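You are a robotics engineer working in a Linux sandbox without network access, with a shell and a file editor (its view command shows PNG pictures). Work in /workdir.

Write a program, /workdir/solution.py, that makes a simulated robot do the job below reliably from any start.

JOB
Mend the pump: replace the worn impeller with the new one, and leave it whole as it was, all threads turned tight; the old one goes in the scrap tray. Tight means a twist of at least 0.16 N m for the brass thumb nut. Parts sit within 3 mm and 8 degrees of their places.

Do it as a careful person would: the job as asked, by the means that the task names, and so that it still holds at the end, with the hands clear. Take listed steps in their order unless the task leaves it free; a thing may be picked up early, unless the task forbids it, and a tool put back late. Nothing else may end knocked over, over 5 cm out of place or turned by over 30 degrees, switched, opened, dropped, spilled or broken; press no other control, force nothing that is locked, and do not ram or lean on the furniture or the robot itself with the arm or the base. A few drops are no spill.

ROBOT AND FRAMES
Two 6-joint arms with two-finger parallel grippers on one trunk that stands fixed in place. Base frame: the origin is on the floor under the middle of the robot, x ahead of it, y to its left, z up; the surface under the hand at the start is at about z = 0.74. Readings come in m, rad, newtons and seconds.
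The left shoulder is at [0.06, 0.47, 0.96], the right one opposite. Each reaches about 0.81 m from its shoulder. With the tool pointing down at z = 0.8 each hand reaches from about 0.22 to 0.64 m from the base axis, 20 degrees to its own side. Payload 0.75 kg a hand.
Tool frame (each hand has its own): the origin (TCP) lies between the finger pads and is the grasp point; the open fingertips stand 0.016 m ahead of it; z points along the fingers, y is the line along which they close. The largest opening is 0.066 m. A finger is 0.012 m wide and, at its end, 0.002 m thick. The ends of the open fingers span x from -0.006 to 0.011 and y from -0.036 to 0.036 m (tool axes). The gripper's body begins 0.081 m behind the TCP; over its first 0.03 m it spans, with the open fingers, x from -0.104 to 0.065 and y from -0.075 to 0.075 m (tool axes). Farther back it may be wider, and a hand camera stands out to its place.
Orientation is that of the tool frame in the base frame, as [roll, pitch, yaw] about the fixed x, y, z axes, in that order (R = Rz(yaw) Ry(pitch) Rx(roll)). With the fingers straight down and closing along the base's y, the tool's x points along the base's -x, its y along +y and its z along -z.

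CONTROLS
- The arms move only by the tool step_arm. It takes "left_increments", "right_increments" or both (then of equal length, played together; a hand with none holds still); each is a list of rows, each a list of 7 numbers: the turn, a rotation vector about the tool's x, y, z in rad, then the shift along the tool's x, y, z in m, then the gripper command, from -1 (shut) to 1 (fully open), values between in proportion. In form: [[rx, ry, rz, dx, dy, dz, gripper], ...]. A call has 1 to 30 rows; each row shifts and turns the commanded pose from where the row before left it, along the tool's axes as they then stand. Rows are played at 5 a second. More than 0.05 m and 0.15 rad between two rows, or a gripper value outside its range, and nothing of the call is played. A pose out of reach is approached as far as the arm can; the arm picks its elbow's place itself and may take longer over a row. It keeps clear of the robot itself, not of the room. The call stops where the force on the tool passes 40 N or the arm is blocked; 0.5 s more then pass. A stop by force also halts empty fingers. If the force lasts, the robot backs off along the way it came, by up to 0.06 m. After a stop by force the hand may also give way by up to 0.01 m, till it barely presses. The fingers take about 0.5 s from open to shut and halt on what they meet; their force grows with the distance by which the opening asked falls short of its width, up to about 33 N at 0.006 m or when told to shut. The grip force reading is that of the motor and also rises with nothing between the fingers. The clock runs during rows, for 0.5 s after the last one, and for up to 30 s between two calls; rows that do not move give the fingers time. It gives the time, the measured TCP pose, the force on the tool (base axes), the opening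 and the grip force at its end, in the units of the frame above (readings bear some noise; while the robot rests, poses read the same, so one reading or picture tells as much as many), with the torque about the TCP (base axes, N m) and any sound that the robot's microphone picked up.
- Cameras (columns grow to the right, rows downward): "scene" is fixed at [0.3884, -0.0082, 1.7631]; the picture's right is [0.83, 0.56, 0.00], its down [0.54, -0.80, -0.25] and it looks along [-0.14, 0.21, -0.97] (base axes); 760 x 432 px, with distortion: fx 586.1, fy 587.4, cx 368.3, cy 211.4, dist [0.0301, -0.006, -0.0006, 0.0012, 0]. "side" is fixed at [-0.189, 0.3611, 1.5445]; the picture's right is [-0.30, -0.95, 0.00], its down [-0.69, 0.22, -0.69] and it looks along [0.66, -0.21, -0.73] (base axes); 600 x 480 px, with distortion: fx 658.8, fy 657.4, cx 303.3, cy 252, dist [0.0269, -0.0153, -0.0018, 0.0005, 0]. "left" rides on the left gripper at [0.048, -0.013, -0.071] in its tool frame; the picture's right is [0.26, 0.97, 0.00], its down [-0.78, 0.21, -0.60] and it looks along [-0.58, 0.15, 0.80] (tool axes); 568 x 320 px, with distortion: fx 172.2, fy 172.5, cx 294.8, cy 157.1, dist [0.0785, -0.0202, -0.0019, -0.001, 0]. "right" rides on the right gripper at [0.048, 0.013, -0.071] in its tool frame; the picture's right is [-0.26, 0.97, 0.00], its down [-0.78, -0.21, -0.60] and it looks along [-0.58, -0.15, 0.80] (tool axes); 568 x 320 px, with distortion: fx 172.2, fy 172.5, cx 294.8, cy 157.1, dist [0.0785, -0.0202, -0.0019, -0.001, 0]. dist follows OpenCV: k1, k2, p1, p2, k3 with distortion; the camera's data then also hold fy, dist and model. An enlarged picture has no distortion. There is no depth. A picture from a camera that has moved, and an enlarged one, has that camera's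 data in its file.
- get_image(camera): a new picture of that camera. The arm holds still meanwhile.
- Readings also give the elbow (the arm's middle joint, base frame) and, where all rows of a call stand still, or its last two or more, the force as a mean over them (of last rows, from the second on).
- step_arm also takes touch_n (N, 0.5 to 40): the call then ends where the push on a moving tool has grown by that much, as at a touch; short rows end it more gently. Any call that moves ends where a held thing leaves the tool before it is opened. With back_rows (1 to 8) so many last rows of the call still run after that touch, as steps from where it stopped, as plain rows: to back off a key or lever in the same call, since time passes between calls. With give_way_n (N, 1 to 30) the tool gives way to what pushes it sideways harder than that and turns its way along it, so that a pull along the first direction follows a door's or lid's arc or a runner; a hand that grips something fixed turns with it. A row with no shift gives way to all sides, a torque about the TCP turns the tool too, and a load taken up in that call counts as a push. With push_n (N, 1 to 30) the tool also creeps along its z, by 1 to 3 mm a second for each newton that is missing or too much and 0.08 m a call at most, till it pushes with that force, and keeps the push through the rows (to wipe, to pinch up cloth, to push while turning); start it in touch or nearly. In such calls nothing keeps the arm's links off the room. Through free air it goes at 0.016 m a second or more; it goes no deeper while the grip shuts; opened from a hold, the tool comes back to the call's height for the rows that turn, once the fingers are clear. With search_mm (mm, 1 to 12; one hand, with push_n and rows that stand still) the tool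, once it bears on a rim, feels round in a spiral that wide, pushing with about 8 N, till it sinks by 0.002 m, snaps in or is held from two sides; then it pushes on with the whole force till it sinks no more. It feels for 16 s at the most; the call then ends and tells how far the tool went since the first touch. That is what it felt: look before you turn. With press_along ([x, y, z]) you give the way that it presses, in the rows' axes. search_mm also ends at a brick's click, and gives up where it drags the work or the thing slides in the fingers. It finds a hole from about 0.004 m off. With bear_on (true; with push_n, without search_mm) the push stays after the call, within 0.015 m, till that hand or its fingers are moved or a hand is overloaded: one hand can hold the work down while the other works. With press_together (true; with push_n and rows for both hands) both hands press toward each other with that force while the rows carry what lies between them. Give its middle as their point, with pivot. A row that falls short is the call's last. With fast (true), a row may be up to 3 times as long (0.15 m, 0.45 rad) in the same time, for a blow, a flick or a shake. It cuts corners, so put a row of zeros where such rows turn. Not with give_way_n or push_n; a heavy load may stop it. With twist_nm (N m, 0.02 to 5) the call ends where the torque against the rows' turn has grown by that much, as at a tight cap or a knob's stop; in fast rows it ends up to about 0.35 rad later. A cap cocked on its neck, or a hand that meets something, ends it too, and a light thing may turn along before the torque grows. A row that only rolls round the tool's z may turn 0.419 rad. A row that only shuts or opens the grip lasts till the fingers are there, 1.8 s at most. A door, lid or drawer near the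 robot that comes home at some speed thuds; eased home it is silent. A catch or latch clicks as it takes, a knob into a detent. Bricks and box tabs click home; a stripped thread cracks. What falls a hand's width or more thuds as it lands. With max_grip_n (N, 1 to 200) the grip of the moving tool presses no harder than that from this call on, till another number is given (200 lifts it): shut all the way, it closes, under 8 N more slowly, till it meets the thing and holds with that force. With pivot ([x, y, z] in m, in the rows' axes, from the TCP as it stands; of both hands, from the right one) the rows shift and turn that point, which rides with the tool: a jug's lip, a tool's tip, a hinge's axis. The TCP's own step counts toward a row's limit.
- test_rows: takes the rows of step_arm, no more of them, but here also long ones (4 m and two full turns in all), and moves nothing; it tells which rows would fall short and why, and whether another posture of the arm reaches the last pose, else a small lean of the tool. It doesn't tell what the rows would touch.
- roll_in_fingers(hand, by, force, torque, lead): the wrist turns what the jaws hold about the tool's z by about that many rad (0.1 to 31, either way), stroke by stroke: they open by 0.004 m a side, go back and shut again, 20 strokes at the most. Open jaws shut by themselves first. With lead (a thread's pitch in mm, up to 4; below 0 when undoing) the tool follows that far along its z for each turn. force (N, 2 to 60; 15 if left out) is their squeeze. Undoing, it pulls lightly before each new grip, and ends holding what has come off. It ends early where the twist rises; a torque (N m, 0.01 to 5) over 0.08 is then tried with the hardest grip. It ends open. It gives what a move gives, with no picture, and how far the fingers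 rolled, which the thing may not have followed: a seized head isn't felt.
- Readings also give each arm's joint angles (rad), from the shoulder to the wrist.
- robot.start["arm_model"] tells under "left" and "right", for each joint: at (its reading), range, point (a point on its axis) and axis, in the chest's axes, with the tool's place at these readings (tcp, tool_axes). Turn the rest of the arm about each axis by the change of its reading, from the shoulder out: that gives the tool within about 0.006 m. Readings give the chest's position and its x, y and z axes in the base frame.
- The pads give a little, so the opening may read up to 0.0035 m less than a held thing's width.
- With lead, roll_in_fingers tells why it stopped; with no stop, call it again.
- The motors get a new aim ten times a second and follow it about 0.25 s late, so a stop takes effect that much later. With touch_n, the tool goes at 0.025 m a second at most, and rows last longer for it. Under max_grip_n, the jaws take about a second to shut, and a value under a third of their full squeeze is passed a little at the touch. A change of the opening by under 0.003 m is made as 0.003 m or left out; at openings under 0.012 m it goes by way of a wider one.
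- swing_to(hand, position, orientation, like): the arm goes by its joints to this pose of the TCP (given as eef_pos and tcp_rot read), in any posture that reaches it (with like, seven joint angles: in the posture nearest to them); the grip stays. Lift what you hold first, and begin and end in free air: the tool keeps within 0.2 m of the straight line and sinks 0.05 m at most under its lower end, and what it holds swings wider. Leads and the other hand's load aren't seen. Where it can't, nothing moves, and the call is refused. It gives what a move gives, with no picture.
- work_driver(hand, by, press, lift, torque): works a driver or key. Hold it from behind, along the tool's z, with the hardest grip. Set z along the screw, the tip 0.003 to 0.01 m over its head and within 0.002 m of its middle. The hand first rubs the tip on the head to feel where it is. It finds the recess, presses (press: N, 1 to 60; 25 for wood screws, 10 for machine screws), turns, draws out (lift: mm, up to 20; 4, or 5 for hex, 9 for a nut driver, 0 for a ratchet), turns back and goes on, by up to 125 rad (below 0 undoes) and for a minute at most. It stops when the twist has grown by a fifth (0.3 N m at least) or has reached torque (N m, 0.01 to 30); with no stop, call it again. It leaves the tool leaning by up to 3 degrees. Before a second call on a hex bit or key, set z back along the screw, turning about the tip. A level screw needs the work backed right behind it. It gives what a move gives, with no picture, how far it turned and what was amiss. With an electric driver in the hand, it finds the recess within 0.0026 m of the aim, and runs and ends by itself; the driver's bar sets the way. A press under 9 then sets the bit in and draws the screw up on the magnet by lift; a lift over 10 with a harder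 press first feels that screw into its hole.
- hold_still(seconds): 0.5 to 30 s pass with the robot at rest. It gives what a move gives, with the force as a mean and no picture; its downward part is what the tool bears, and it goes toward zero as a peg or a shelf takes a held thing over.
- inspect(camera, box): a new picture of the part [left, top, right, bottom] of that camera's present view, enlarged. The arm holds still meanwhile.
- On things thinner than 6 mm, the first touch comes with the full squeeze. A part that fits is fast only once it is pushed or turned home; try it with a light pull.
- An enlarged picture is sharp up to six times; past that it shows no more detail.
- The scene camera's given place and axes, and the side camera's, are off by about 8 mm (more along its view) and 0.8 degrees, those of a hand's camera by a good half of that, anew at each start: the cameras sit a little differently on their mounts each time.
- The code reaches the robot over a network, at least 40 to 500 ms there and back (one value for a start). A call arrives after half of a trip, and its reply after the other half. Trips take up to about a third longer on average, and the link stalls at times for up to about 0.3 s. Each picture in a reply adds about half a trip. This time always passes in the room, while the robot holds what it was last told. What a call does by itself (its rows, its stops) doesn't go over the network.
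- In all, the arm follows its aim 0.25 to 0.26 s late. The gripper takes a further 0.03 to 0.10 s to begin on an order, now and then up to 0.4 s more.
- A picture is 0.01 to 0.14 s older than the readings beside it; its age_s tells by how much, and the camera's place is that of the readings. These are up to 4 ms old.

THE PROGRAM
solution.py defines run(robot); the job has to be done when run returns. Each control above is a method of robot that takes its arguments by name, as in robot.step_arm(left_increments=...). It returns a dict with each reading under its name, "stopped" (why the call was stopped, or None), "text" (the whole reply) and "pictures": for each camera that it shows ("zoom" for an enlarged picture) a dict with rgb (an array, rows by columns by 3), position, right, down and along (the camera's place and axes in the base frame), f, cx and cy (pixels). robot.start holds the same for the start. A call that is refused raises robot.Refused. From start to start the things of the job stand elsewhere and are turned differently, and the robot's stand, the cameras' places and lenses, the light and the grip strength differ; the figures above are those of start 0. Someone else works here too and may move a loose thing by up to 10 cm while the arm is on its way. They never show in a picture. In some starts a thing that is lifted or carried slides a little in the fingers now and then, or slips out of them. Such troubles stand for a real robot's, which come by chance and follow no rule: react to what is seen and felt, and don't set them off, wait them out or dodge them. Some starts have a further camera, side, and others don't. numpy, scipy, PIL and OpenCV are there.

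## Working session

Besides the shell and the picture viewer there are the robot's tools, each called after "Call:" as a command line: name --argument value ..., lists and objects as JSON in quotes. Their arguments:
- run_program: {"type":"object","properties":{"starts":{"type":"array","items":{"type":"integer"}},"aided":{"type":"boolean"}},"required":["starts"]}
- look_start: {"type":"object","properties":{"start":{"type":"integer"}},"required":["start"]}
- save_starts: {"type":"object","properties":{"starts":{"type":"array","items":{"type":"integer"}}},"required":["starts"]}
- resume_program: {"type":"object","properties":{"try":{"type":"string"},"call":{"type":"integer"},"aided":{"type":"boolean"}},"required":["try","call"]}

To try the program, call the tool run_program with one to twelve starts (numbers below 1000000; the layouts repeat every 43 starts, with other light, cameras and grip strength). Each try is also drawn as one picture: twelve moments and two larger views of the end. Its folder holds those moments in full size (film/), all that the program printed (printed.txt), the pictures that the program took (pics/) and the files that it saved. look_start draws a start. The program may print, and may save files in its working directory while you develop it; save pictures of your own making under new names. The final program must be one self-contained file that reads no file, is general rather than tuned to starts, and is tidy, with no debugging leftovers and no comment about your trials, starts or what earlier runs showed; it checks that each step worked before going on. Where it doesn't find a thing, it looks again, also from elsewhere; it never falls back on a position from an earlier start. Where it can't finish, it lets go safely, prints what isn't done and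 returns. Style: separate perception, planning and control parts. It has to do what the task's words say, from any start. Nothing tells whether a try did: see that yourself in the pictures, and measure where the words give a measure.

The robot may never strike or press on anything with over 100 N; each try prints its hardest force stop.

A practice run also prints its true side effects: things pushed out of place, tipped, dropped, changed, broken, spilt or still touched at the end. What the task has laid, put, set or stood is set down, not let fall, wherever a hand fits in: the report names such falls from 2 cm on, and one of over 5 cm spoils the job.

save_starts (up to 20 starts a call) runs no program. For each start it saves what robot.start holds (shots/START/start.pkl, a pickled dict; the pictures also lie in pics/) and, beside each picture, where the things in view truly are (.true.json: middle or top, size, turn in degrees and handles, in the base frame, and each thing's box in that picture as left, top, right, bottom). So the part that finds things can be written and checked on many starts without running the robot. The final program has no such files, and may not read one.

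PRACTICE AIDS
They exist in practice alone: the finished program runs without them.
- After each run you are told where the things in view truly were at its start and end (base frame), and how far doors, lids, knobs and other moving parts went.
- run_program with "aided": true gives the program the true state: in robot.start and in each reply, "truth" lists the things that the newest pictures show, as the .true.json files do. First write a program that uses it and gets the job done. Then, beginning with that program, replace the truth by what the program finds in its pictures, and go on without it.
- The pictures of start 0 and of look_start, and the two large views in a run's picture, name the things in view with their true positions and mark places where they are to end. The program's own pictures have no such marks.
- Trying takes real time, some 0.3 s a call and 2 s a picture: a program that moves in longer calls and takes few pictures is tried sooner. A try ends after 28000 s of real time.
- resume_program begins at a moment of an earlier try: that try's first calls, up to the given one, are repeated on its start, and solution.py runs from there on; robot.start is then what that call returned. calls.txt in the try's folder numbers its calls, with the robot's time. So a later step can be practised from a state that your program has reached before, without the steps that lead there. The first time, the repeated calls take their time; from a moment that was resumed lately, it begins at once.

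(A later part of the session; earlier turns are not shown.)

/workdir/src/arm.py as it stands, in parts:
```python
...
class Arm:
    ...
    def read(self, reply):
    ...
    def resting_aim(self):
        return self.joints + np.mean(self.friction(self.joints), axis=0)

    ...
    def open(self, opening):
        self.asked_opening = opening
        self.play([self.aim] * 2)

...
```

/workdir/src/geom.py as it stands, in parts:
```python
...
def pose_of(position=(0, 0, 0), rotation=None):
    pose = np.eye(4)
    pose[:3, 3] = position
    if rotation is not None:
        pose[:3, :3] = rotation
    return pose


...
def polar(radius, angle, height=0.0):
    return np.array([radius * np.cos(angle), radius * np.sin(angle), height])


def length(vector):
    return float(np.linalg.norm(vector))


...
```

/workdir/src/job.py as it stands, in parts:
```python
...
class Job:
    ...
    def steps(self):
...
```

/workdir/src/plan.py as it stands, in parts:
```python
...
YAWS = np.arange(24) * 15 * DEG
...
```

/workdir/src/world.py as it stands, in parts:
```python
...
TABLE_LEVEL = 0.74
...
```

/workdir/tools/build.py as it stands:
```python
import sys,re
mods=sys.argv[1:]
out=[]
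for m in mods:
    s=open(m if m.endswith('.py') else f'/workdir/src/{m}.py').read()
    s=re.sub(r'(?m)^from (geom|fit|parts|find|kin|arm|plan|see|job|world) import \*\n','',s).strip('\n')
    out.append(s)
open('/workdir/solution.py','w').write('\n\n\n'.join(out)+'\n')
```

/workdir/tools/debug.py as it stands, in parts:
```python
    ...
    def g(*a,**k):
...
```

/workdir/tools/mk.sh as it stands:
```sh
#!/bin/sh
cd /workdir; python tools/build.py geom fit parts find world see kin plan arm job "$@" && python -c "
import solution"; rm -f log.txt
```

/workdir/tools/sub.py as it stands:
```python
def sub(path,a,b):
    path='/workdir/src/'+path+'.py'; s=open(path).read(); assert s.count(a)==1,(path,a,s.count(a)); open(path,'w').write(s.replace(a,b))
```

```bash
cd /workdir && cat tools/resume.py; cat tools/debug.py; grep -n "STEP\|SOUND\|!!" runs/034_start115/log.txt | cut -c1-200 | tail -40
```

```text
"""resume.py RUN STEP : writes tmp/state.py (append it after tools/debug.py) and prints the call to resume from"""
import sys,pickle,base64,glob,zlib
run=glob.glob('/workdir/runs/*'+sys.argv[1])[-1]; d=pickle.load(open(run+'/log.pkl','rb'))
call,state=[(c,pickle.loads(s)) for c,s in d['ck'].items() if pickle.loads(s)['step']>=int(sys.argv[2])][0]
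blob=base64.b64encode(zlib.compress(pickle.dumps(dict(start=d['start'],state=state,call=call))))
open('/workdir/tmp/state.py','w').write('import base64,zlib\nRESUME=pickle.loads(zlib.decompress(base64.b64decode(%r)))\nfor _p in RESUME["start"]["pictures"].values(): _p["rgb"]=np.zeros(_p["rgb"],np.uint8)\n'%blob)
print(run,'step',state['step'],'call',call)
# ---- debugging layer (never part of the final program)
import pickle, time, traceback, functools, os
np.set_printoptions(suppress=True,linewidth=220,precision=3)
LOG=[]; TXT=open('log.txt','w'); DEPTH=[0]; DBG={'calls':0,'m':None,'ck':{},'step':-1}
def say(*a): print(' '*DEPTH[0]+' '.join(str(x) for x in a),file=TXT,flush=True)
def tw(a,b): t=twist_between(a,b); return np.r_[t[:3]*1e3,t[3:]/DEG].round(1)
def brief(x):
    if isinstance(x,Arm): return x.side
    if isinstance(x,Thing): return x.name
    if isinstance(x,FixedCamera): return x.name
    if isinstance(x,Fit): return '%.2f '%x.support+brief(x.pose)
    if isinstance(x,np.ndarray) and x.shape==(4,4): return '[%.1f %.1f %.1f y%.0f t%.1f]'%(*(x[:3,3]*1e3),yaw_of(x if x[2,2]>0 else x@np.diag([-1.,1,-1,1]))/DEG,tilt_of(x)/DEG)
    if isinstance(x,tuple) and hasattr(x,'_fields'): return type(x).__name__+'('+' '.join(brief(v) for v in x)+')'
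    if isinstance(x,float): return '%.4g'%x
    if isinstance(x,(World,View,Job,Pilot,Scout,Carrier,Turner,Planner,list,functools.partial)) or callable(x) or isinstance(x,np.ndarray) and x.size>6: return ''
    return str(x)[:100]
def traced(f,name):
    @functools.wraps(f)
    def g(*a,**k):
        t0=time.process_time(); say('>',name,*[brief(x) for x in a],*[brief(x) for x in k.values()],'#%d'%DBG['calls']); DEPTH[0]+=1
        try: r=f(*a,**k)
        except Exception as e:
            say('!!',name,type(e).__name__,e); raise
        finally: DEPTH[0]-=1
        dt=time.process_time()-t0
        if r is not None or dt>8: say('<',name,brief(r),'%.0fs'%dt if dt>3 else '')
        return r
    return g
for _c in (Pilot,Scout,Carrier,Turner,Job):
    for _n,_f in list(vars(_c).items()):
        if _n.startswith('__') or _n in ('rise_of','hover','grip','check_hold','viewpoints','glances','steps','do','insist','empty_hands'): continue
        if isinstance(_f,staticmethod): setattr(_c,_n,staticmethod(traced(_f.__func__,_n)))
        elif callable(_f): setattr(_c,_n,traced(_f,_n))
for _n in ('carry','stroke','landing','any_spot','righting'): setattr(Planner,_n,traced(getattr(Planner,_n),_n))
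for _n in ('seek','find_pump','measure_shaft'): globals()[_n]=traced(globals()[_n],_n)
_fit_shape=fit_shape
def fit_shape(views,shape,guess,doubt,reach):
    f=_fit_shape(views,shape,guess,doubt,reach); v=views[0]; s=f.searches[0]
    if not hasattr(v,'jpg'): v.jpg=cv2.imencode('.jpg',v.rgb,[1,92])[1]
    name={NUT:'nut',COVER:'cover',IMPELLER:'imp',TRAY:'tray',LEAFLET:'leaf',SHAFT:'shaft'}.get(shape,'pump') if not isinstance(shape,list) else 'fingers'
    LOG.append(dict(tag=name,jpg=v.jpg,focal=v.focal,centre=v.centre,dist=v.dist,pose=v.pose,given=v.given_pose,joints=getattr(v,'joints',None),tool=getattr(v,'tool',None),fit=f.pose,guess=guess,support=f.support,
        px=v.project(apply(f.pose,s.points)).astype(np.float32),hit=s.match(f.pose,1.5)[2].astype(np.float16)))
    say('fit',len(LOG)-1,name,'sup %.2f n %d m %.2f'%(f.support,f.count,f.merit),'bore %.2f'%f.support_of('bore') if name=='imp' else '',brief(f.pose),'moved',tw(guess,f.pose))
    return f
_play=Arm.play
def play(a,aims,**o):
    r=_play(a,aims,**o); p=a.reply
    say('.',a.side[0],'#%d'%DBG['calls'],'n%d'%len(aims),brief(a.pose),'s%.3f'%a.chain.stretch(a.joints),'F',np.round(p[a.side+'_ft_force']).astype(int),'Tt %.2f'%a.twist,'w %.1f'%(a.opening*1e3),('STOP '+r) if r else '')
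    for l in p['text'].split('\n'):
        if 'sound' in l or 'hear' in l or 'out of reach' in l: say('SOUND',l)
    return r
Arm.play=play
class Spy:
    def __init__(s,robot): s.r=robot; s.start=robot.start; s.Refused=robot.Refused
    def __getattr__(s,n):
        def f(**k):
            DBG['calls']+=1; r=getattr(s.r,n)(**k)
            for t in [t for t in r.get('truth') or [] if 'centre' in t]:
                key=t['name']; now=(tuple(t['centre']),t.get('yaw'),t.get('tilt'))
                seen=DBG.setdefault('truth',{}).setdefault(key,[])
                if now not in seen[-3 if 'nut' in key else -1:]: seen.append(now); say('truth',key[:14],*now)
            return r
        return f
ARMKEYS=('joints','aim','opening','asked_opening','width','pairs','upthrust','twist'); CALKEYS=('first_mount','mount_doubt','sightings','values')
def snapshot(j):
    w=j.world; side=lambda a:a and a.side
    return pickle.dumps(dict(step=DBG['step'],world={k:getattr(w,k) for k in ('table','pump','shaft','cells','room')},things=[(t.pose,t.missing,getattr(t,'turns_on_stud',0)) for t in w.things],
      arms=[({k:getattr(a,k) for k in ARMKEYS},{k:getattr(a.calibration,k) for k in CALKEYS}) for a in j.pilot.arms],active=side(j.pilot.active),bound=j.pilot.bound_for,usable=[a.side for a in j.planner.arms],
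      cover=j.planner.cover_spot,cams={c.name:c.correction for c in j.scout.cameras}))
def restore(j,d):
    w=j.world; arms={a.side:a for a in j.pilot.arms}; vars(w).update(d['world'])
    for t,(p,m,n) in zip(w.things,d['things']): t.pose,t.missing,t.turns_on_stud=p,m,n
    for a,(x,c) in zip(j.pilot.arms,d['arms']): vars(a).update(x); vars(a.calibration).update(c); a.calibration.set_values(c['values'])
    j.pilot.active=arms.get(d['active']); j.pilot.bound_for=d['bound']; j.planner.arms=[arms[s] for s in d['usable']]; j.planner.cover_spot=d['cover']
    j.scout.cameras=[c for c in j.scout.cameras if c.name in d['cams']]
    for c in j.scout.cameras: c.correction=d['cams'][c.name]
_insist=Job.insist; _steps=Job.steps; _init=Job.__init__
def insist(j,step):
    DBG['step']+=1; DBG['ck'][DBG['calls']]=snapshot(j); say('STEP',DBG['step'],_steps(j)[DBG['step']][0] if DBG['step']<len(_steps(j)) else '','#%d'%DBG['calls']); _insist(j,step)
def init(j,robot):
    DBG['m']=j; _init(j,robot)
    if 'resume' in DBG: restore(j,DBG['resume'])
Job.insist=insist; Job.__init__=init
Job.steps=lambda j: DBG.get('edit',lambda j,s:s)(j,_steps(j)[DBG['step']+1:])
_run=run
def run(robot):
    t0=time.process_time(); spy=Spy(robot)
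    if 'RESUME' in globals():
        spy.start=RESUME['start']; DBG['resume']=RESUME['state']; DBG['step']=RESUME['state']['step']-1; DBG['calls']=RESUME['call']
    try: _run(spy)
    except Exception: say(traceback.format_exc()); print(traceback.format_exc().strip().split('\n')[-1][:150])
    finally:
        m=DBG['m']; print('calls',DBG['calls'],'cpu %.0f'%(time.process_time()-t0))
        st={k:v for k,v in spy.start.items() if k!='pictures'}; st['pictures']={k:{**p,'rgb':np.asarray(p['rgb']).shape} for k,p in spy.start['pictures'].items()}
        pickle.dump(dict(log=LOG,cal={a.side:a.calibration.values for a in m.pilot.arms},ck=DBG['ck'],start=st),open('log.pkl','wb'))
1:STEP 0 look over the table #0
43:STEP 1 calibrate the arms #28
378:STEP 2 choose a place for the cover #88
381:STEP 3 take off the far nut #88
697:    SOUND DROP far nut from [403. -84. 880.] r 58 [([0.426, -0.076, 0.861], 0), ([0.357, -0.003, 0.868], 0), ([0.357, -0.097, 0.868], 0)]
698:    !! set_down Mishap dropped
699:   !! deliver Mishap dropped
700:  !! bring Mishap dropped
701: !! take_off Mishap dropped
894:STEP 4 take off the left nut #389
1209:    SOUND heard: thud, thud
1214:    SOUND DROP left nut from [395. -90. 923.] r 57 [([0.372, -0.183, 0.756], 0), ([0.442, -0.237, 0.756], 180), ([0.357, -0.097, 0.868], 0)]
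1215:    !! set_down Mishap dropped
1216:   !! deliver Mishap dropped
1217:  !! bring Mishap dropped
1218: !! take_off Mishap dropped
1281:STEP 5 take off the right nut #613
1515:STEP 6 take off the cover #750
1556:   SOUND DROP cover from [360. -47. 896.] r 1 [([0.379, -0.051, 0.892], 0)]
1557:   !! set_down Mishap dropped
1558:  !! deliver Mishap dropped
1559: !! bring Mishap dropped
1636:STEP 7 lay the worn impeller in the tray #810
1691:   SOUND DROP worn impeller from [ 390. -114.  875.] r 74 [([0.541, -0.599, 0.757], 135)]
1692:   !! lay_in_tray Mishap dropped
1693:  !! deliver Mishap dropped
1694: !! bring Mishap dropped
2024: !! find Impasse the worn impeller is not to be found
```

View /workdir/runs/034_start115/film.png

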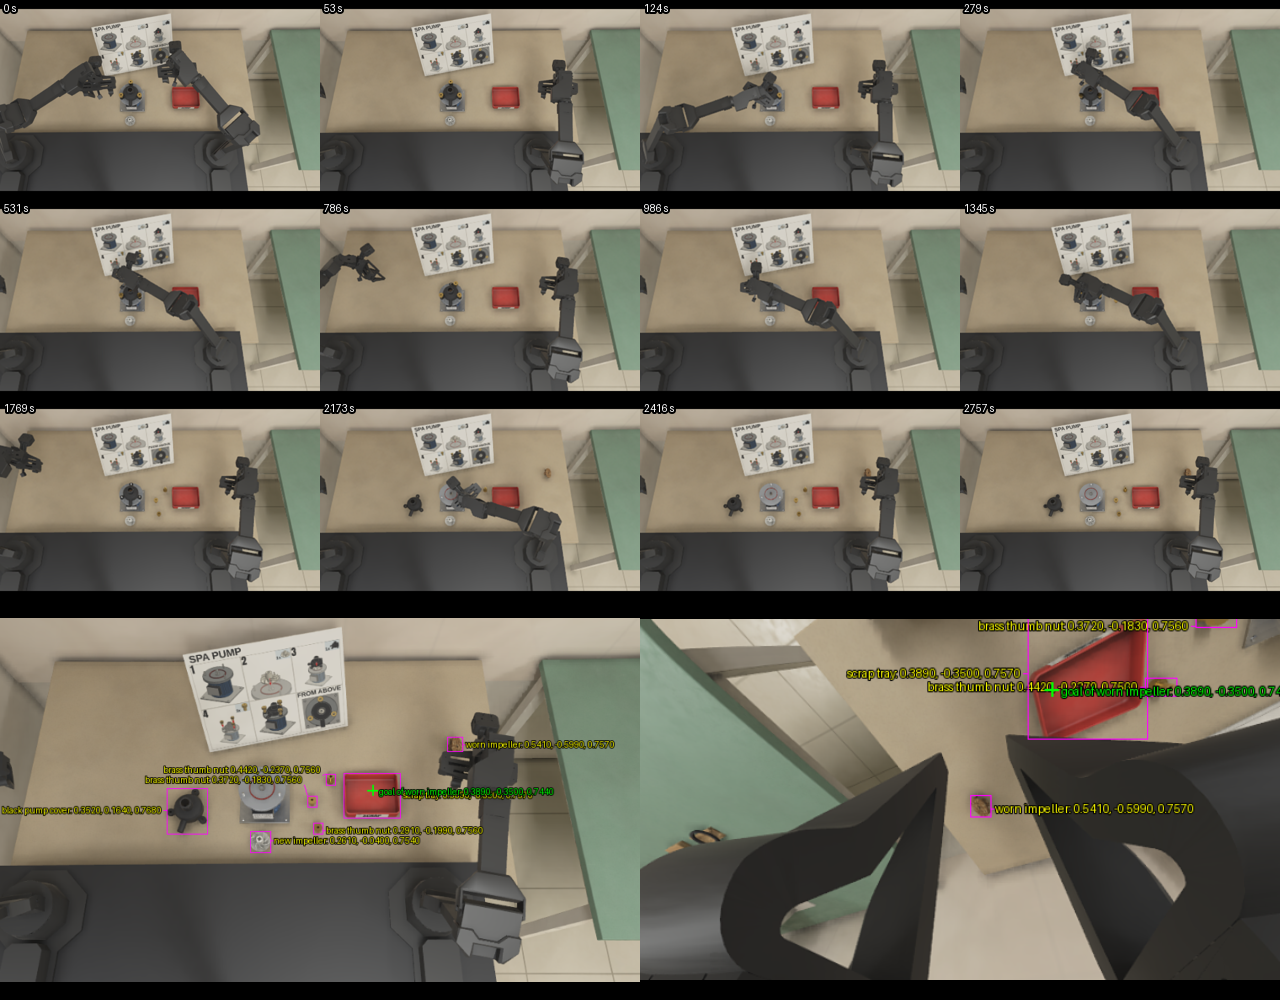

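```bash
cd /workdir && sed -n 1,110p src/arm.py; tail -3 runs/034_start115/calls.txt | cut -c1-200; cat tools/sub.py; ls tmp/edit*.py; tail -5 runs/034_start115/log.txt | cut -c1-200
```

```text
from plan import *

# ---------------------------------------------------------------------------
# Control: one arm with its gripper and camera
# ---------------------------------------------------------------------------

FIRM_GRIP = 60
HARD_PRESS = 25.0


class Mishap(Exception):
    """A step went wrong in a way that another attempt may put right."""


class Impasse(Exception):
    """The job can't be finished."""


class Arm:
    """Poses are true poses of the tool; joints are as the motors report them, aim as they are commanded.

    load is the part in the fingers, hold its pose in the tool's frame, width what the fingers are made ready for.
    """

    def __init__(self, robot, side):
        self.robot, self.side = robot, side
        self.chain = Chain(robot.start, side)
        self.read(robot.start)
        self.lens = View(robot.start["pictures"][side])
        self.read_mount = inverse(self.chain.forward(self.joints)) @ self.lens.given_pose
        self.calibration = Calibration(self.chain, self.read_mount)
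        self.aim = self.resting_aim()
        self.asked_opening = FULL_OPENING
        self.load = self.hold = None
        self.width = FULL_OPENING - FINGER_PLAY
        self.setbacks, self.pairs = [], []

    def read(self, reply):
        angles = reply[self.side + "_tcp_rot"]
        pose = pose_of(reply[self.side + "_eef_pos"], Rotation.from_euler("xyz", angles).as_matrix())
        self.joints = self.chain.inverse(pose)
        self.opening = reply[self.side + "_grip_width"]
        self.upthrust = reply[self.side + "_ft_force"][2]
        self.twist = -pose[:3, 2] @ reply[self.side + "_torque"]
        self.reply = reply

    @property
    def pose(self):
        return self.calibration.tool(self.joints)

    def friction(self, joints):
        """How far each joint's aim must lead before the joint moves: (downward, upward)."""
        reach = length(self.chain.forward(joints)[:2, 3] - self.chain.shoulder[:2])
        half = np.array([3.1, 8 + 24 * reach, 6.3, 2.2, 3.6, 2.2]) * 1e-3
        sag = np.array([0, -35 * reach, -3, 0, 0, 0]) * 1e-3
        return sag - half, sag + half

    def resting_aim(self):
        return self.joints + np.mean(self.friction(self.joints), axis=0)

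    def play(self, aims, **options):
        """Send aims for the joints as rows. A stop ends the series, and its reason is returned."""
        steps = []
        for before, after in zip([self.aim] + list(aims), aims):
            twist = twist_between(self.chain.forward(before), self.chain.forward(after))
            count = int(max(length(twist[:3]) / 0.045, length(twist[3:]) / 0.145)) + 1
            poses = [self.chain.forward(before + (after - before) * k / count) for k in range(count + 1)]
            steps += [inverse(first) @ second for first, second in zip(poses, poses[1:])]
        grip = float(np.clip(2 * self.asked_opening / FULL_OPENING - 1, -1, 1))
        rows = [[*map(float, rot_vector(step[:3, :3])), *map(float, step[:3, 3]), grip] for step in steps]
        for batch in np.array_split(rows, (len(rows) + 29) // 30):
            self.read(self.robot.step_arm(**{self.side + "_increments": batch.tolist()}, **options))
            stopped = self.reply["stopped"] or ("out of reach" in self.reply["text"] and "the arm fell short")
            if stopped:
                self.aim = self.resting_aim()
                return stopped
        self.aim = np.array(aims[-1])
        return None

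    def follow(self, path, free=True, **options):
        """Go through a list of joint positions, leading each joint by its friction; free: touching nothing."""
        start, before, lead, aims = self.joints, self.joints, self.aim - self.joints, []
        heading = np.zeros(6)
        for joints in path:
            low, high = self.friction(joints)
            step = joints - before
            heading = np.where(np.abs(step) > 1e-4, np.sign(step), heading)
            lead = np.where(heading > 0, np.maximum(high, lead), np.where(heading < 0, np.minimum(low, lead), lead))
            aims.append(joints + lead)
            before = joints
        stopped = self.play(aims + aims[-1:] * 2, **options)
        if free and not stopped:
            sliding = heading * (self.joints - (path[-3] if len(path) > 2 else start)) > 3e-3
            self.aim += 0.6 * sliding * (self.joints + np.where(heading > 0, high, low) - self.aim)
        return stopped

    def go(self, path, free=True):
        """Follow a path that must not end in a stop or with the load gone."""
        stopped = self.follow(path, free)
        if self.load is not None and not self.grips():
            raise Mishap(f"the {self.load.name} left the fingers")
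        if stopped:
            raise Mishap(stopped)

    def move(self, pose, step=0.02, free=True):
        self.go(self.calibration.line(self.pose, pose, step), free)

    def arc(self, start, centre, angle, rise=0.0):
        """Joint positions that swing the tool from a pose round an upright axis."""
        shares, offset = np.linspace(0, 1, int(abs(angle) / 0.135) + 2)[1:], shifted(start, -centre)
1131 2748.3 s step_arm
1132 2752.9 s step_arm
1133 2757.2 s step_arm
def sub(path,a,b):
    path='/workdir/src/'+path+'.py'; s=open(path).read(); assert s.count(a)==1,(path,a,s.count(a)); open(path,'w').write(s.replace(a,b))
tmp/edit.py
  . r #1130 n2 [481.5 -364.5 926.8 y45 t179.4] s0.479 F [ 2  0 -1] Tt 0.02 w 29.0 
  . r #1131 n6 [481.1 -364.6 957.9 y44 t179.5] s0.490 F [-1  1 -6] Tt -0.00 w 29.0 
 > stow  #1131
  > travel  right [276.7 -508.2 1060.0 y-10 t180.0] 0.02 #1131
   . r #1133 n36 [273.3 -507.9 1064.1 y-10 t179.1] s0.380 F [ 9 -2  4] Tt 0.04 w 29.0 
```

```bash
cd /workdir && cp -r src old/src_034 && python - <<'E'
import sys; sys.path.insert(0,'tools')
from sub import sub
sub('job','''# Control: looking, to get to know the scene and the arms and to find things
# ---------------------------------------------------------------------------

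''','''# Control: looking, to get to know the scene and the arms and to find things
# ---------------------------------------------------------------------------

GLANCE_REACH = 0.15
TABLE_PATCHES = [np.array([x, y, TABLE_LEVEL]) for x in (0.3, 0.52) for y in np.arange(-3, 4) * 0.2]

''')
sub('job','''        """Look for a thing on its peg, then round its last place, on the pump, and farther off: a fit or None each."""
''','''        """Look for a thing on its peg, round its last place, farther off, then on all the table: a fit or None each."""
''')
sub('job','''        near, far = [(last, 0.15)], [(last + polar(0.25, heading), 0.15) for heading in YAWS[::4]]
''','''        near = [(last, GLANCE_REACH)]
        far = [(last + polar(0.25, heading), GLANCE_REACH) for heading in YAWS[::4]]
        patches = sorted(TABLE_PATCHES, key=lambda patch: length(patch - last))
        rest = [(patch, GLANCE_REACH) for patch in patches if length(patch - last) > 0.25]
''')
sub('job','''        for places, views in ((near, 2), (far, 1)):
''','''        for places, views in ((near, 2), (far, 1), (rest, 1)):
''')
E
python tools/resume.py 034_start115 7
cat > tmp/edit2.py <<'E'
def _edit(job,steps):
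    now=job.robot.r.start
    for a in job.pilot.arms:
        a.read(now); a.aim=a.resting_aim(); a.asked_opening=a.opening
    job.pilot.active=None
    w=job.world.worn; w.pose=pose_of([.39,-.113,.875]); w.missing=w.dropped=True
    job.world.cover.dropped=False
    return steps[:1]
DBG['edit']=_edit
E
tools/mk.sh tools/debug.py tmp/state.py tmp/edit2.py; awk 'length>120' src/*.py
```

```text
/workdir/runs/034_start115 step 7 call 810
```

Call:
resume_program --try "034_start115" --call 1133 --aided true

```text
start 115: the program ran to its end; ended at 3755 s after 415 calls; force stops 0; side effects: none; picture: runs/035_start115/film.png
truly, at the start (base frame, m): new impeller middle [0.261, -0.04, 0.754], turned -145.0 degrees; black pump cover middle [0.374, -0.05, 0.872], turned -90.0 degrees; brass thumb nut middle [0.431, -0.05, 0.868], turned -90.0 degrees; brass thumb nut middle [0.357, -0.003, 0.868], turned -90.0 degrees; brass thumb nut middle [0.357, -0.097, 0.868], turned -90.0 degrees; worn impeller middle [0.379, -0.05, 0.861], turned -90.0 degrees; pump scrap top [0.389, -0.35, 0.744], turned -90.0 degrees; scrap tray middle [0.389, -0.35, 0.757], turned -90.0 degrees
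truly, at the end (base frame, m): new impeller middle [0.261, -0.04, 0.754], turned -145.0 degrees; black pump cover middle [0.352, 0.164, 0.768], turned -105.0 degrees; brass thumb nut middle [0.372, -0.183, 0.756], turned -37.0 degrees; brass thumb nut middle [0.442, -0.237, 0.756], turned -34.0 degrees; brass thumb nut middle [0.291, -0.199, 0.756], turned -173.0 degrees; worn impeller middle [0.391, -0.35, 0.758], turned 90.0 degrees; pump scrap top [0.389, -0.35, 0.744], turned -90.0 degrees; scrap tray middle [0.389, -0.35, 0.757], turned -90.0 degrees; spa pump leaflet middle [0.671, -0.069, 0.873], turned -78.0 degrees
The pump is mended, and the worn impeller lies in the scrap tray.
calls 1225 cpu 274
```

```bash
cd /workdir && tools/mk.sh && wc solution.py && awk 'length>120' solution.py; grep -n -i "truth\|open(\|pickle\|DBG\|debug\|print(" solution.py; python -m pyflakes solution.py 2>&1 | head; sed -n 1,40p solution.py; grep -n "STEP\|!!\|< seek Fit\|< seek 0\|< pick\|< righting" runs/035_start115/log.txt | cut -c1-160 | head -30
```

```text
  2184  12231 102910 solution.py
1578:    def open(self, opening):
1584:        self.open(width + FINGER_PLAY)
1668:                    arm.open(FULL_OPENING)
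1747:            arm.open(opening)
2002:    def swing_open(stroke, nut, heading, to):
2016:                self.swing_open(stroke, nut, heading, start + way * turn)
2021:        self.swing_open(stroke, nut, heading, flats)
2038:            self.swing_open(stroke, nut, stroke.high, stroke.low)
2058:            self.swing_open(stroke, nut, stroke.high - gone, stroke.high)
2081:            self.swing_open(stroke, nut, heading, begin)
2177:                print(f"Stopped, because {impasse}. Not done: {'; '.join(name for name, _ in steps)}.")
2180:        print("The pump is mended, and the worn impeller lies in the scrap tray.")
python3.13: No module named pyflakes
import itertools
from collections import namedtuple
from contextlib import suppress
from functools import cache, partial

import cv2
import numpy as np
from scipy.optimize import least_squares
from scipy.spatial import ConvexHull
from scipy.spatial.transform import Rotation

# ---------------------------------------------------------------------------
# Geometry. A pose is a 4 x 4 matrix, a twist is [shift, rotation vector].
# ---------------------------------------------------------------------------

MM = 1e-3
DEG = np.pi / 180
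UP = np.array([0.0, 0.0, 1.0])


def rot(vector):
    return cv2.Rodrigues(np.asarray(vector, float))[0]


def rot_z(angle):
    return rot([0.0, 0.0, angle])


def rot_vector(matrix):
    return Rotation.from_matrix(matrix).as_rotvec()


def pose_of(position=(0, 0, 0), rotation=None):
    pose = np.eye(4)
    pose[:3, 3] = position
    if rotation is not None:
        pose[:3, :3] = rotation
    return pose


1:STEP 7 lay the worn impeller in the tray #810
140: < seek 0.56 [513.5 43.3 763.5 y30 t61.5] 8s
353: < seek 0.55 [514.0 46.9 761.0 y32 t61.7] 11s
390: < seek 0.59 [523.4 -603.6 766.0 y95 t135.7] 12s
400: < righting Carry(15.85 right [-9.9 -3.6 5.6 y20 t85.0] 0.0548 False None) 
425: < pick True 
464:      !! locate Mishap the worn impeller is not where it was
465:     !! release Mishap the worn impeller is not where it was
466:    !! set_down Mishap the worn impeller is not where it was
467:   !! put_by Mishap the worn impeller is not where it was
468:  !! deliver Mishap the worn impeller is not where it was
469: !! bring Mishap the worn impeller is not where it was
491: < seek 0.76 [493.6 -147.2 742.6 y26 t0.1] 10s
525: < pick True 
```

Call:
run_program --starts '[129,130,132,134,135,156,140,145,151,160,165,170]' --aided false

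```text
start 129: the program ran to its end; ended at 2706 s after 1459 calls; force stops 0; side effects: none; picture: runs/036_start129/film.png
truly, at the start (base frame, m): new impeller middle [0.358, 0.352, 0.754], turned -27.0 degrees; black pump cover middle [0.265, 0.265, 0.872], turned -45.0 degrees; brass thumb nut middle [0.305, 0.305, 0.868], turned -45.0 degrees; brass thumb nut middle [0.219, 0.286, 0.868], turned -45.0 degrees; brass thumb nut middle [0.286, 0.219, 0.868], turned -45.0 degrees; worn impeller middle [0.268, 0.268, 0.861], turned -45.0 degrees; pump scrap top [0.487, 0.063, 0.744], turned -45.0 degrees; spa pump leaflet middle [0.53, 0.416, 0.873], turned -51.0 degrees
truly, at the end (base frame, m): new impeller middle [0.268, 0.268, 0.861], turned 44.0 degrees; black pump cover middle [0.265, 0.264, 0.872], turned -45.0 degrees; brass thumb nut middle [0.305, 0.305, 0.868], turned -52.0 degrees; brass thumb nut middle [0.219, 0.286, 0.868], turned -72.0 degrees; brass thumb nut middle [0.286, 0.219, 0.868], turned -85.0 degrees; worn impeller middle [0.486, 0.063, 0.758], turned -136.0 degrees; pump scrap top [0.487, 0.063, 0.744], turned -45.0 degrees; spa pump leaflet middle [0.53, 0.416, 0.873], turned -51.0 degrees
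The pump is mended, and the worn impeller lies in the scrap tray.

start 130: the program ran to its end; ended at 2835 s after 1389 calls; force stops 0; side effects: none; picture: runs/036_start130/film.png
truly, at the start (base frame, m): new impeller middle [0.533, 0.181, 0.754], turned 74.0 degrees; black pump cover middle [0.374, 0.15, 0.872], turned -90.0 degrees; brass thumb nut middle [0.431, 0.15, 0.868], turned -90.0 degrees; brass thumb nut middle [0.357, 0.197, 0.868], turned -90.0 degrees; brass thumb nut middle [0.357, 0.103, 0.868], turned -90.0 degrees; worn impeller middle [0.379, 0.15, 0.861], turned -90.0 degrees; pump scrap top [0.389, -0.15, 0.744], turned -90.0 degrees; scrap tray middle [0.389, -0.15, 0.757], turned -90.0 degrees
truly, at the end (base frame, m): new impeller middle [0.379, 0.15, 0.861], turned 89.0 degrees; black pump cover middle [0.374, 0.15, 0.872], turned -90.0 degrees; brass thumb nut middle [0.431, 0.15, 0.868], turned -169.0 degrees; brass thumb nut middle [0.357, 0.197, 0.868], turned -146.0 degrees; brass thumb nut middle [0.357, 0.103, 0.868], turned -140.0 degrees; worn impeller middle [0.389, -0.15, 0.758], turned -165.0 degrees; pump scrap top [0.389, -0.15, 0.744], turned -90.0 degrees
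The pump is mended, and the worn impeller lies in the scrap tray.

start 132: the program ran to its end; ended at 3624 s after 1829 calls; force stops 0; side effects: none; picture: runs/036_start132/film.png
truly, at the start (base frame, m): new impeller middle [0.591, 0.139, 0.754], turned 136.0 degrees; black pump cover middle [0.374, -0.05, 0.872], turned -90.0 degrees; brass thumb nut middle [0.431, -0.05, 0.868], turned -90.0 degrees; brass thumb nut middle [0.357, -0.003, 0.868], turned -90.0 degrees; brass thumb nut middle [0.357, -0.097, 0.868], turned -90.0 degrees; worn impeller middle [0.379, -0.05, 0.861], turned -90.0 degrees; pump scrap top [0.389, -0.35, 0.744], turned -90.0 degrees; scrap tray middle [0.389, -0.35, 0.757], turned -90.0 degrees; spa pump leaflet middle [0.695, -0.163, 0.873], turned -101.0 degrees
truly, at the end (base frame, m): new impeller middle [0.379, -0.05, 0.861], turned 91.0 degrees; black pump cover middle [0.374, -0.05, 0.872], turned -89.0 degrees; brass thumb nut middle [0.431, -0.05, 0.868], turned 31.0 degrees; brass thumb nut middle [0.357, -0.003, 0.868], turned -77.0 degrees; brass thumb nut middle [0.357, -0.097, 0.868], turned -141.0 degrees; worn impeller middle [0.391, -0.348, 0.758], turned -166.0 degrees; pump scrap top [0.389, -0.35, 0.744], turned -90.0 degrees; scrap tray middle [0.389, -0.35, 0.757], turned -90.0 degrees
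The pump is mended, and the worn impeller lies in the scrap tray.

start 134: the program ran to its end; ended at 4489 s after 2513 calls; force stops 0; side effects: none; picture: runs/036_start134/film.png
truly, at the start (base frame, m): new impeller middle [0.455, 0.153, 0.754], turned 44.0 degrees; black pump cover middle [0.424, 0.0, 0.872], turned -90.0 degrees; brass thumb nut middle [0.481, 0.0, 0.868], turned -90.0 degrees; brass thumb nut middle [0.407, 0.047, 0.868], turned -90.0 degrees; brass thumb nut middle [0.407, -0.047, 0.868], turned -90.0 degrees; worn impeller middle [0.429, 0.0, 0.861], turned -90.0 degrees; pump scrap top [0.439, -0.3, 0.744], turned -90.0 degrees; scrap tray middle [0.439, -0.3, 0.757], turned -90.0 degrees
truly, at the end (base frame, m): new impeller middle [0.429, 0.0, 0.861], turned 1.0 degrees; black pump cover middle [0.423, 0.0, 0.872], turned -90.0 degrees; brass thumb nut middle [0.481, 0.0, 0.868], turned 92.0 degrees; brass thumb nut middle [0.407, 0.047, 0.868], turned -58.0 degrees; brass thumb nut middle [0.407, -0.047, 0.868], turned 96.0 degrees; worn impeller middle [0.444, -0.297, 0.758], turned -136.0 degrees; pump scrap top [0.439, -0.3, 0.744], turned -90.0 degrees; scrap tray middle [0.439, -0.3, 0.757], turned -90.0 degrees
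The pump is mended, and the worn impeller lies in the scrap tray.

start 135: the program ran to its end; ended at 3071 s after 1527 calls; force stops 0; side effects: none; picture: runs/036_start135/film.png
truly, at the start (base frame, m): new impeller middle [0.547, 0.23, 0.754], turned 109.0 degrees; black pump cover middle [0.424, 0.1, 0.872], turned -90.0 degrees; brass thumb nut middle [0.481, 0.1, 0.868], turned -90.0 degrees; brass thumb nut middle [0.407, 0.147, 0.868], turned -90.0 degrees; brass thumb nut middle [0.407, 0.053, 0.868], turned -90.0 degrees; worn impeller middle [0.429, 0.1, 0.861], turned -90.0 degrees; pump scrap top [0.439, -0.2, 0.744], turned -90.0 degrees; scrap tray middle [0.439, -0.2, 0.757], turned -90.0 degrees
truly, at the end (base frame, m): new impeller middle [0.429, 0.099, 0.861], turned 180.0 degrees; black pump cover middle [0.425, 0.1, 0.872], turned -90.0 degrees; brass thumb nut middle [0.481, 0.1, 0.868], turned 105.0 degrees; brass thumb nut middle [0.407, 0.147, 0.868], turned -98.0 degrees; brass thumb nut middle [0.407, 0.053, 0.868], turned -144.0 degrees; worn impeller middle [0.443, -0.198, 0.758], turned 180.0 degrees; pump scrap top [0.439, -0.2, 0.744], turned -90.0 degrees
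The pump is mended, and the worn impeller lies in the scrap tray.

start 156: the program ran to its end; ended at 4589 s after 2517 calls; force stops 0; side effects: none; picture: runs/036_start156/film.png
truly, at the start (base frame, m): new impeller middle [0.397, 0.152, 0.754], turned 154.0 degrees; black pump cover middle [0.424, 0.0, 0.872], turned -90.0 degrees; brass thumb nut middle [0.481, 0.0, 0.868], turned -90.0 degrees; brass thumb nut middle [0.407, 0.047, 0.868], turned -90.0 degrees; brass thumb nut middle [0.407, -0.047, 0.868], turned -90.0 degrees; worn impeller middle [0.429, 0.0, 0.861], turned -90.0 degrees; pump scrap top [0.439, -0.3, 0.744], turned -90.0 degrees; scrap tray middle [0.439, -0.3, 0.757], turned -90.0 degrees
truly, at the end (base frame, m): new impeller middle [0.429, 0.0, 0.861], turned 180.0 degrees; black pump cover middle [0.423, 0.0, 0.872], turned -90.0 degrees; brass thumb nut middle [0.481, 0.0, 0.868], turned 112.0 degrees; brass thumb nut middle [0.407, 0.047, 0.868], turned 67.0 degrees; brass thumb nut middle [0.407, -0.047, 0.868], turned -5.0 degrees; worn impeller middle [0.443, -0.299, 0.758], turned -91.0 degrees; pump scrap top [0.439, -0.3, 0.744], turned -90.0 degrees; scrap tray middle [0.439, -0.3, 0.757], turned -90.0 degrees
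The pump is mended, and the worn impeller lies in the scrap tray.

start 140: the program ran to its end; ended at 3159 s after 1746 calls; force stops 0; side effects: none; picture: runs/036_start140/film.png
truly, at the start (base frame, m): new impeller middle [0.464, 0.134, 0.754], turned 166.0 degrees; black pump cover middle [0.374, 0.0, 0.872], turned -90.0 degrees; brass thumb nut middle [0.431, 0.0, 0.868], turned -90.0 degrees; brass thumb nut middle [0.357, 0.047, 0.868], turned -90.0 degrees; brass thumb nut middle [0.357, -0.047, 0.868], turned -90.0 degrees; worn impeller middle [0.379, 0.0, 0.861], turned -90.0 degrees; pump scrap top [0.389, -0.3, 0.744], turned -90.0 degrees; scrap tray middle [0.389, -0.3, 0.757], turned -90.0 degrees
truly, at the end (base frame, m): new impeller middle [0.379, 0.0, 0.861], turned -180.0 degrees; black pump cover middle [0.374, -0.001, 0.872], turned -89.0 degrees; brass thumb nut middle [0.431, 0.0, 0.868], turned 111.0 degrees; brass thumb nut middle [0.357, 0.047, 0.868], turned -109.0 degrees; brass thumb nut middle [0.357, -0.047, 0.868], turned -172.0 degrees; worn impeller middle [0.392, -0.298, 0.758], turned -106.0 degrees; pump scrap top [0.389, -0.3, 0.744], turned -90.0 degrees; scrap tray middle [0.389, -0.3, 0.757], turned -90.0 degrees
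The pump is mended, and the worn impeller lies in the scrap tray.

start 145: the program ran to its end; ended at 3553 s after 1736 calls; force stops 0; side effects: none; picture: runs/036_start145/film.png
truly, at the start (base frame, m): new impeller middle [0.37, 0.143, 0.754], turned -41.0 degrees; black pump cover middle [0.374, 0.0, 0.872], turned -90.0 degrees; brass thumb nut middle [0.431, 0.0, 0.868], turned -90.0 degrees; brass thumb nut middle [0.357, 0.047, 0.868], turned -90.0 degrees; brass thumb nut middle [0.357, -0.047, 0.868], turned -90.0 degrees; worn impeller middle [0.379, 0.0, 0.861], turned -90.0 degrees; pump scrap top [0.389, -0.3, 0.744], turned -90.0 degrees; scrap tray middle [0.389, -0.3, 0.757], turned -90.0 degrees; spa pump leaflet middle [0.671, -0.092, 0.873], turned -86.0 degrees
truly, at the end (base frame, m): new impeller middle [0.379, 0.0, 0.861], turned -90.0 degrees; black pump cover middle [0.375, -0.001, 0.872], turned -90.0 degrees; brass thumb nut middle [0.431, 0.0, 0.868], turned 65.0 degrees; brass thumb nut middle [0.357, 0.047, 0.868], turned -126.0 degrees; brass thumb nut middle [0.357, -0.047, 0.868], turned 144.0 degrees; worn impeller middle [0.393, -0.299, 0.758], turned -105.0 degrees; pump scrap top [0.389, -0.3, 0.744], turned -90.0 degrees; scrap tray middle [0.389, -0.3, 0.757], turned -90.0 degrees
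The pump is mended, and the worn impeller lies in the scrap tray.

start 151: the program ran to its end; ended at 4114 s after 2159 calls; force stops 0; side effects: none; picture: runs/036_start151/film.png
truly, at the start (base frame, m): new impeller middle [0.403, 0.233, 0.754], turned 115.0 degrees; black pump cover middle [0.424, 0.05, 0.872], turned -90.0 degrees; brass thumb nut middle [0.481, 0.05, 0.868], turned -90.0 degrees; brass thumb nut middle [0.407, 0.097, 0.868], turned -90.0 degrees; brass thumb nut middle [0.407, 0.003, 0.868], turned -90.0 degrees; worn impeller middle [0.429, 0.05, 0.861], turned -90.0 degrees; pump scrap top [0.439, -0.25, 0.744], turned -90.0 degrees; scrap tray middle [0.439, -0.25, 0.757], turned -90.0 degrees; spa pump leaflet middle [0.66, 0.041, 0.873], turned -81.0 degrees
truly, at the end (base frame, m): new impeller middle [0.429, 0.05, 0.861], turned 90.0 degrees; black pump cover middle [0.424, 0.05, 0.872], turned -91.0 degrees; brass thumb nut middle [0.481, 0.05, 0.868], turned 140.0 degrees; brass thumb nut middle [0.407, 0.097, 0.868], turned -7.0 degrees; brass thumb nut middle [0.407, 0.003, 0.868], turned 125.0 degrees; worn impeller middle [0.44, -0.249, 0.758], turned -90.0 degrees; pump scrap top [0.439, -0.25, 0.744], turned -90.0 degrees; scrap tray middle [0.439, -0.25, 0.757], turned -90.0 degrees
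The pump is mended, and the worn impeller lies in the scrap tray.

start 160: the program ran to its end; ended at 3263 s after 1679 calls; force stops 0; side effects: none; picture: runs/036_start160/film.png
truly, at the start (base frame, m): new impeller middle [0.529, 0.446, 0.754], turned 41.0 degrees; black pump cover middle [0.474, 0.15, 0.872], turned -90.0 degrees; brass thumb nut middle [0.531, 0.15, 0.868], turned -90.0 degrees; brass thumb nut middle [0.457, 0.197, 0.868], turned -90.0 degrees; brass thumb nut middle [0.457, 0.103, 0.868], turned -90.0 degrees; worn impeller middle [0.479, 0.15, 0.861], turned -90.0 degrees; pump scrap top [0.489, -0.15, 0.744], turned -90.0 degrees; scrap tray middle [0.489, -0.15, 0.757], turned -90.0 degrees
truly, at the end (base frame, m): new impeller middle [0.479, 0.15, 0.861], turned 90.0 degrees; black pump cover middle [0.474, 0.15, 0.872], turned -90.0 degrees; brass thumb nut middle [0.531, 0.15, 0.868], turned 153.0 degrees; brass thumb nut middle [0.457, 0.197, 0.868], turned -128.0 degrees; brass thumb nut middle [0.457, 0.103, 0.868], turned -152.0 degrees; worn impeller middle [0.491, -0.148, 0.758], turned -165.0 degrees; pump scrap top [0.489, -0.15, 0.744], turned -90.0 degrees
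The pump is mended, and the worn impeller lies in the scrap tray.

start 165: the program ran to its end; ended at 3046 s after 1670 calls; force stops 0; side effects: none; picture: runs/036_start165/film.png
truly, at the start (base frame, m): new impeller middle [0.55, 0.228, 0.754], turned 173.0 degrees; black pump cover middle [0.424, 0.1, 0.872], turned -90.0 degrees; brass thumb nut middle [0.481, 0.1, 0.868], turned -90.0 degrees; brass thumb nut middle [0.407, 0.147, 0.868], turned -90.0 degrees; brass thumb nut middle [0.407, 0.053, 0.868], turned -90.0 degrees; worn impeller middle [0.429, 0.1, 0.861], turned -90.0 degrees; pump scrap top [0.439, -0.2, 0.744], turned -90.0 degrees; scrap tray middle [0.439, -0.2, 0.757], turned -90.0 degrees
truly, at the end (base frame, m): new impeller middle [0.429, 0.1, 0.861], turned 89.0 degrees; black pump cover middle [0.424, 0.1, 0.872], turned -90.0 degrees; brass thumb nut middle [0.481, 0.1, 0.868], turned 121.0 degrees; brass thumb nut middle [0.407, 0.147, 0.868], turned -143.0 degrees; brass thumb nut middle [0.407, 0.053, 0.868], turned -176.0 degrees; worn impeller middle [0.445, -0.2, 0.758], turned -165.0 degrees; pump scrap top [0.439, -0.2, 0.744], turned -90.0 degrees
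The pump is mended, and the worn impeller lies in the scrap tray.

start 170: the program ran to its end; ended at 3403 s after 1892 calls; force stops 0; side effects: none; picture: runs/036_start170/film.png
truly, at the start (base frame, m): new impeller middle [0.495, 0.218, 0.754], turned -81.0 degrees; black pump cover middle [0.424, 0.05, 0.872], turned -90.0 degrees; brass thumb nut middle [0.481, 0.05, 0.868], turned -90.0 degrees; brass thumb nut middle [0.407, 0.097, 0.868], turned -90.0 degrees; brass thumb nut middle [0.407, 0.003, 0.868], turned -90.0 degrees; worn impeller middle [0.429, 0.05, 0.861], turned -90.0 degrees; pump scrap top [0.439, -0.25, 0.744], turned -90.0 degrees; scrap tray middle [0.439, -0.25, 0.757], turned -90.0 degrees
truly, at the end (base frame, m): new impeller middle [0.429, 0.049, 0.861], turned -89.0 degrees; black pump cover middle [0.425, 0.049, 0.872], turned -90.0 degrees; brass thumb nut middle [0.481, 0.05, 0.868], turned 85.0 degrees; brass thumb nut middle [0.407, 0.097, 0.868], turned -129.0 degrees; brass thumb nut middle [0.407, 0.003, 0.868], turned 124.0 degrees; worn impeller middle [0.444, -0.247, 0.758], turned -150.0 degrees; pump scrap top [0.439, -0.25, 0.744], turned -90.0 degrees; scrap tray middle [0.439, -0.25, 0.757], turned -90.0 degrees
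The pump is mended, and the worn impeller lies in the scrap tray.
```

```bash
cd /workdir; cmp solution.py runs/036_start129/solution.py && echo same; for r in runs/036_*; do echo $r $(cut -d' ' -f4- $r/calls.txt | sort | uniq -c | sort -rn | head -8 | tr '\n' ';' | cut -c1-200) pics $(ls $r/pics | grep -c png) fixed $(ls $r/pics | grep -c "scene\|side"); done; head -5 runs/036_start134/calls.txt; ls runs/036_start134/pics | head; cat runs/036_start134/pics/$(ls runs/036_start134/pics | grep json | sed -n 30p) | head -c 900
```

```text
same
runs/036_start129 1273 step_arm; 179 inspect; 7 get_image; pics 190 fixed 18
runs/036_start130 1210 step_arm; 172 inspect; 7 get_image; pics 183 fixed 18
runs/036_start132 1637 step_arm; 185 inspect; 7 get_image; pics 196 fixed 18
runs/036_start134 2320 step_arm; 186 inspect; 7 get_image; pics 197 fixed 18
runs/036_start135 1344 step_arm; 176 inspect; 7 get_image; pics 187 fixed 18
runs/036_start140 1559 step_arm; 180 inspect; 7 get_image; pics 191 fixed 18
runs/036_start145 1541 step_arm; 188 inspect; 7 get_image; pics 199 fixed 18
runs/036_start151 1945 step_arm; 207 inspect; 7 get_image; pics 218 fixed 18
runs/036_start156 2323 step_arm; 187 inspect; 7 get_image; pics 198 fixed 18
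runs/036_start160 1473 step_arm; 199 inspect; 7 get_image; pics 210 fixed 18
runs/036_start165 1489 step_arm; 174 inspect; 7 get_image; pics 185 fixed 18
runs/036_start170 1713 step_arm; 172 inspect; 7 get_image; pics 183 fixed 18
1 6.0 s step_arm
2 11.7 s step_arm
3 17.1 s step_arm
4 22.2 s step_arm
5 22.4 s get_image
000_left.json
000_left.png
000_right.json
000_right.png
000_scene.json
000_scene.png
000_side.json
000_side.png
009_scene.json
009_scene.png
{"position": [0.2392, -0.0662, 0.9222], "right": [-0.4665, 0.8577, -0.2161], "down": [0.1096, 0.2985, 0.9481], "along": [0.8777, 0.4186, -0.2333], "f": 357.5, "cx": 305.4, "cy": 232.5, "age_s": 0.046}
```

View /workdir/runs/036_start134/film.png

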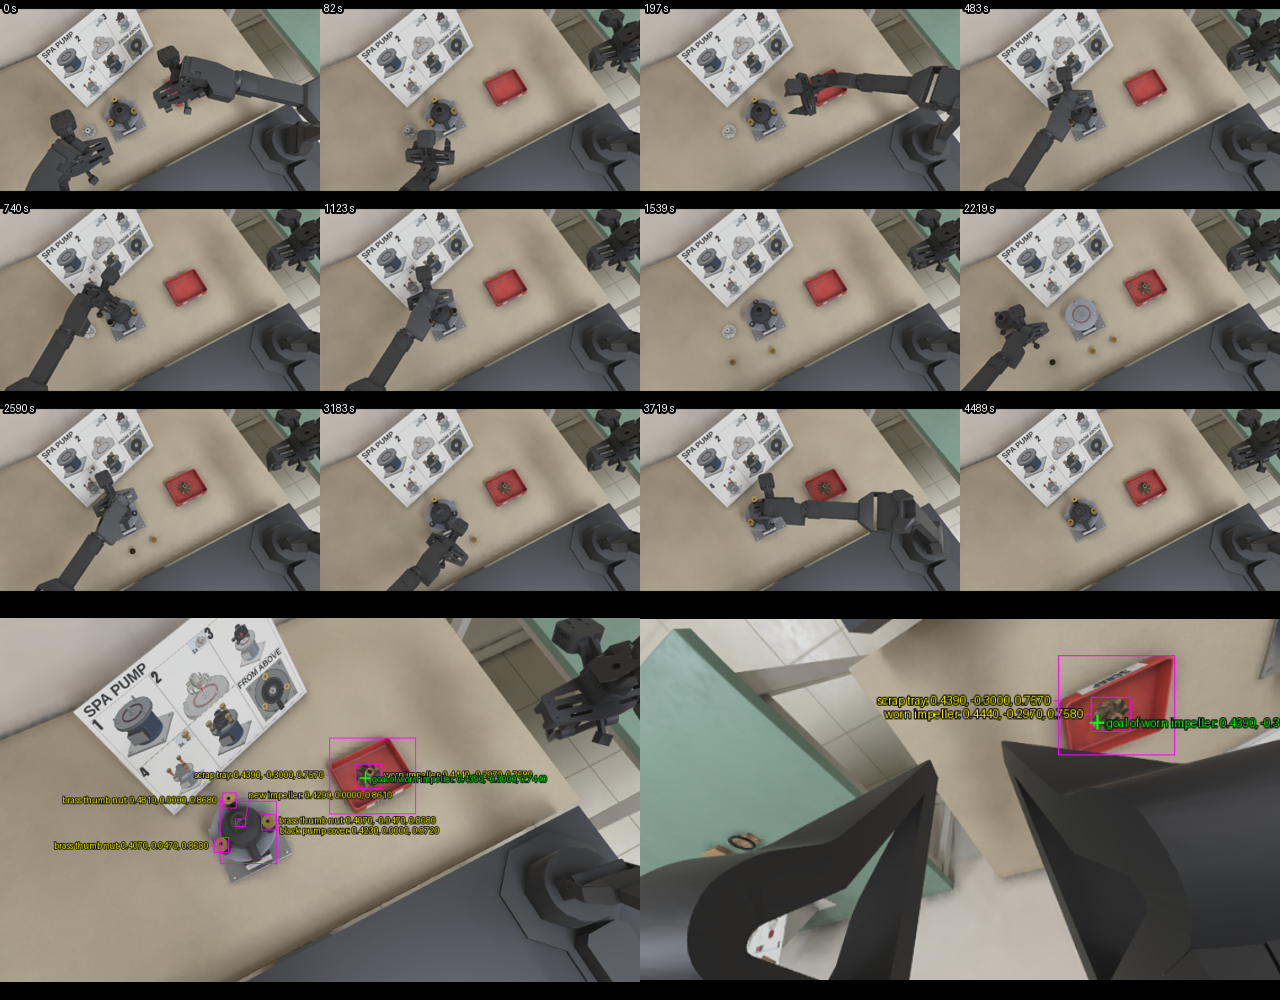

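```bash
cd /workdir && python - <<'E'
import glob,json,os,numpy as np
for r in sorted(glob.glob('runs/036_*')):
    out=[]; n=sum(1 for _ in open(r+'/calls.txt'))
    fs=sorted(glob.glob(r+'/pics/*.json'),key=lambda f:int(os.path.basename(f).split('_')[0]))
    for f in fs:
        d=json.load(open(f))
        if d['position'][2]>1.35: out.append(int(os.path.basename(f).split('_')[0]))
    groups=[]
    for k in out:
        if groups and k-groups[-1][-1]<12: groups[-1].append(k)
        else: groups.append([k])
    print(r,n,[(g[0],len(g)) for g in groups])
E
```

```text
runs/036_start129 1459 [(0, 20), (1512, 11)]
runs/036_start130 1389 [(0, 20), (1441, 11)]
runs/036_start132 1829 [(0, 20), (959, 7), (1889, 11)]
runs/036_start134 2513 [(0, 20), (1244, 7), (2574, 11)]
runs/036_start135 1527 [(0, 20), (1580, 11)]
runs/036_start140 1746 [(0, 20), (1803, 11)]
runs/036_start145 1736 [(0, 20), (1349, 7), (1796, 11)]
runs/036_start151 2159 [(0, 20), (1006, 8), (1392, 7), (2219, 11)]
runs/036_start156 2517 [(0, 20), (1259, 7), (2582, 11)]
runs/036_start160 1679 [(0, 20), (672, 8), (1730, 11)]
runs/036_start165 1670 [(0, 20), (1723, 11)]
runs/036_start170 1892 [(0, 20), (1949, 11)]
```

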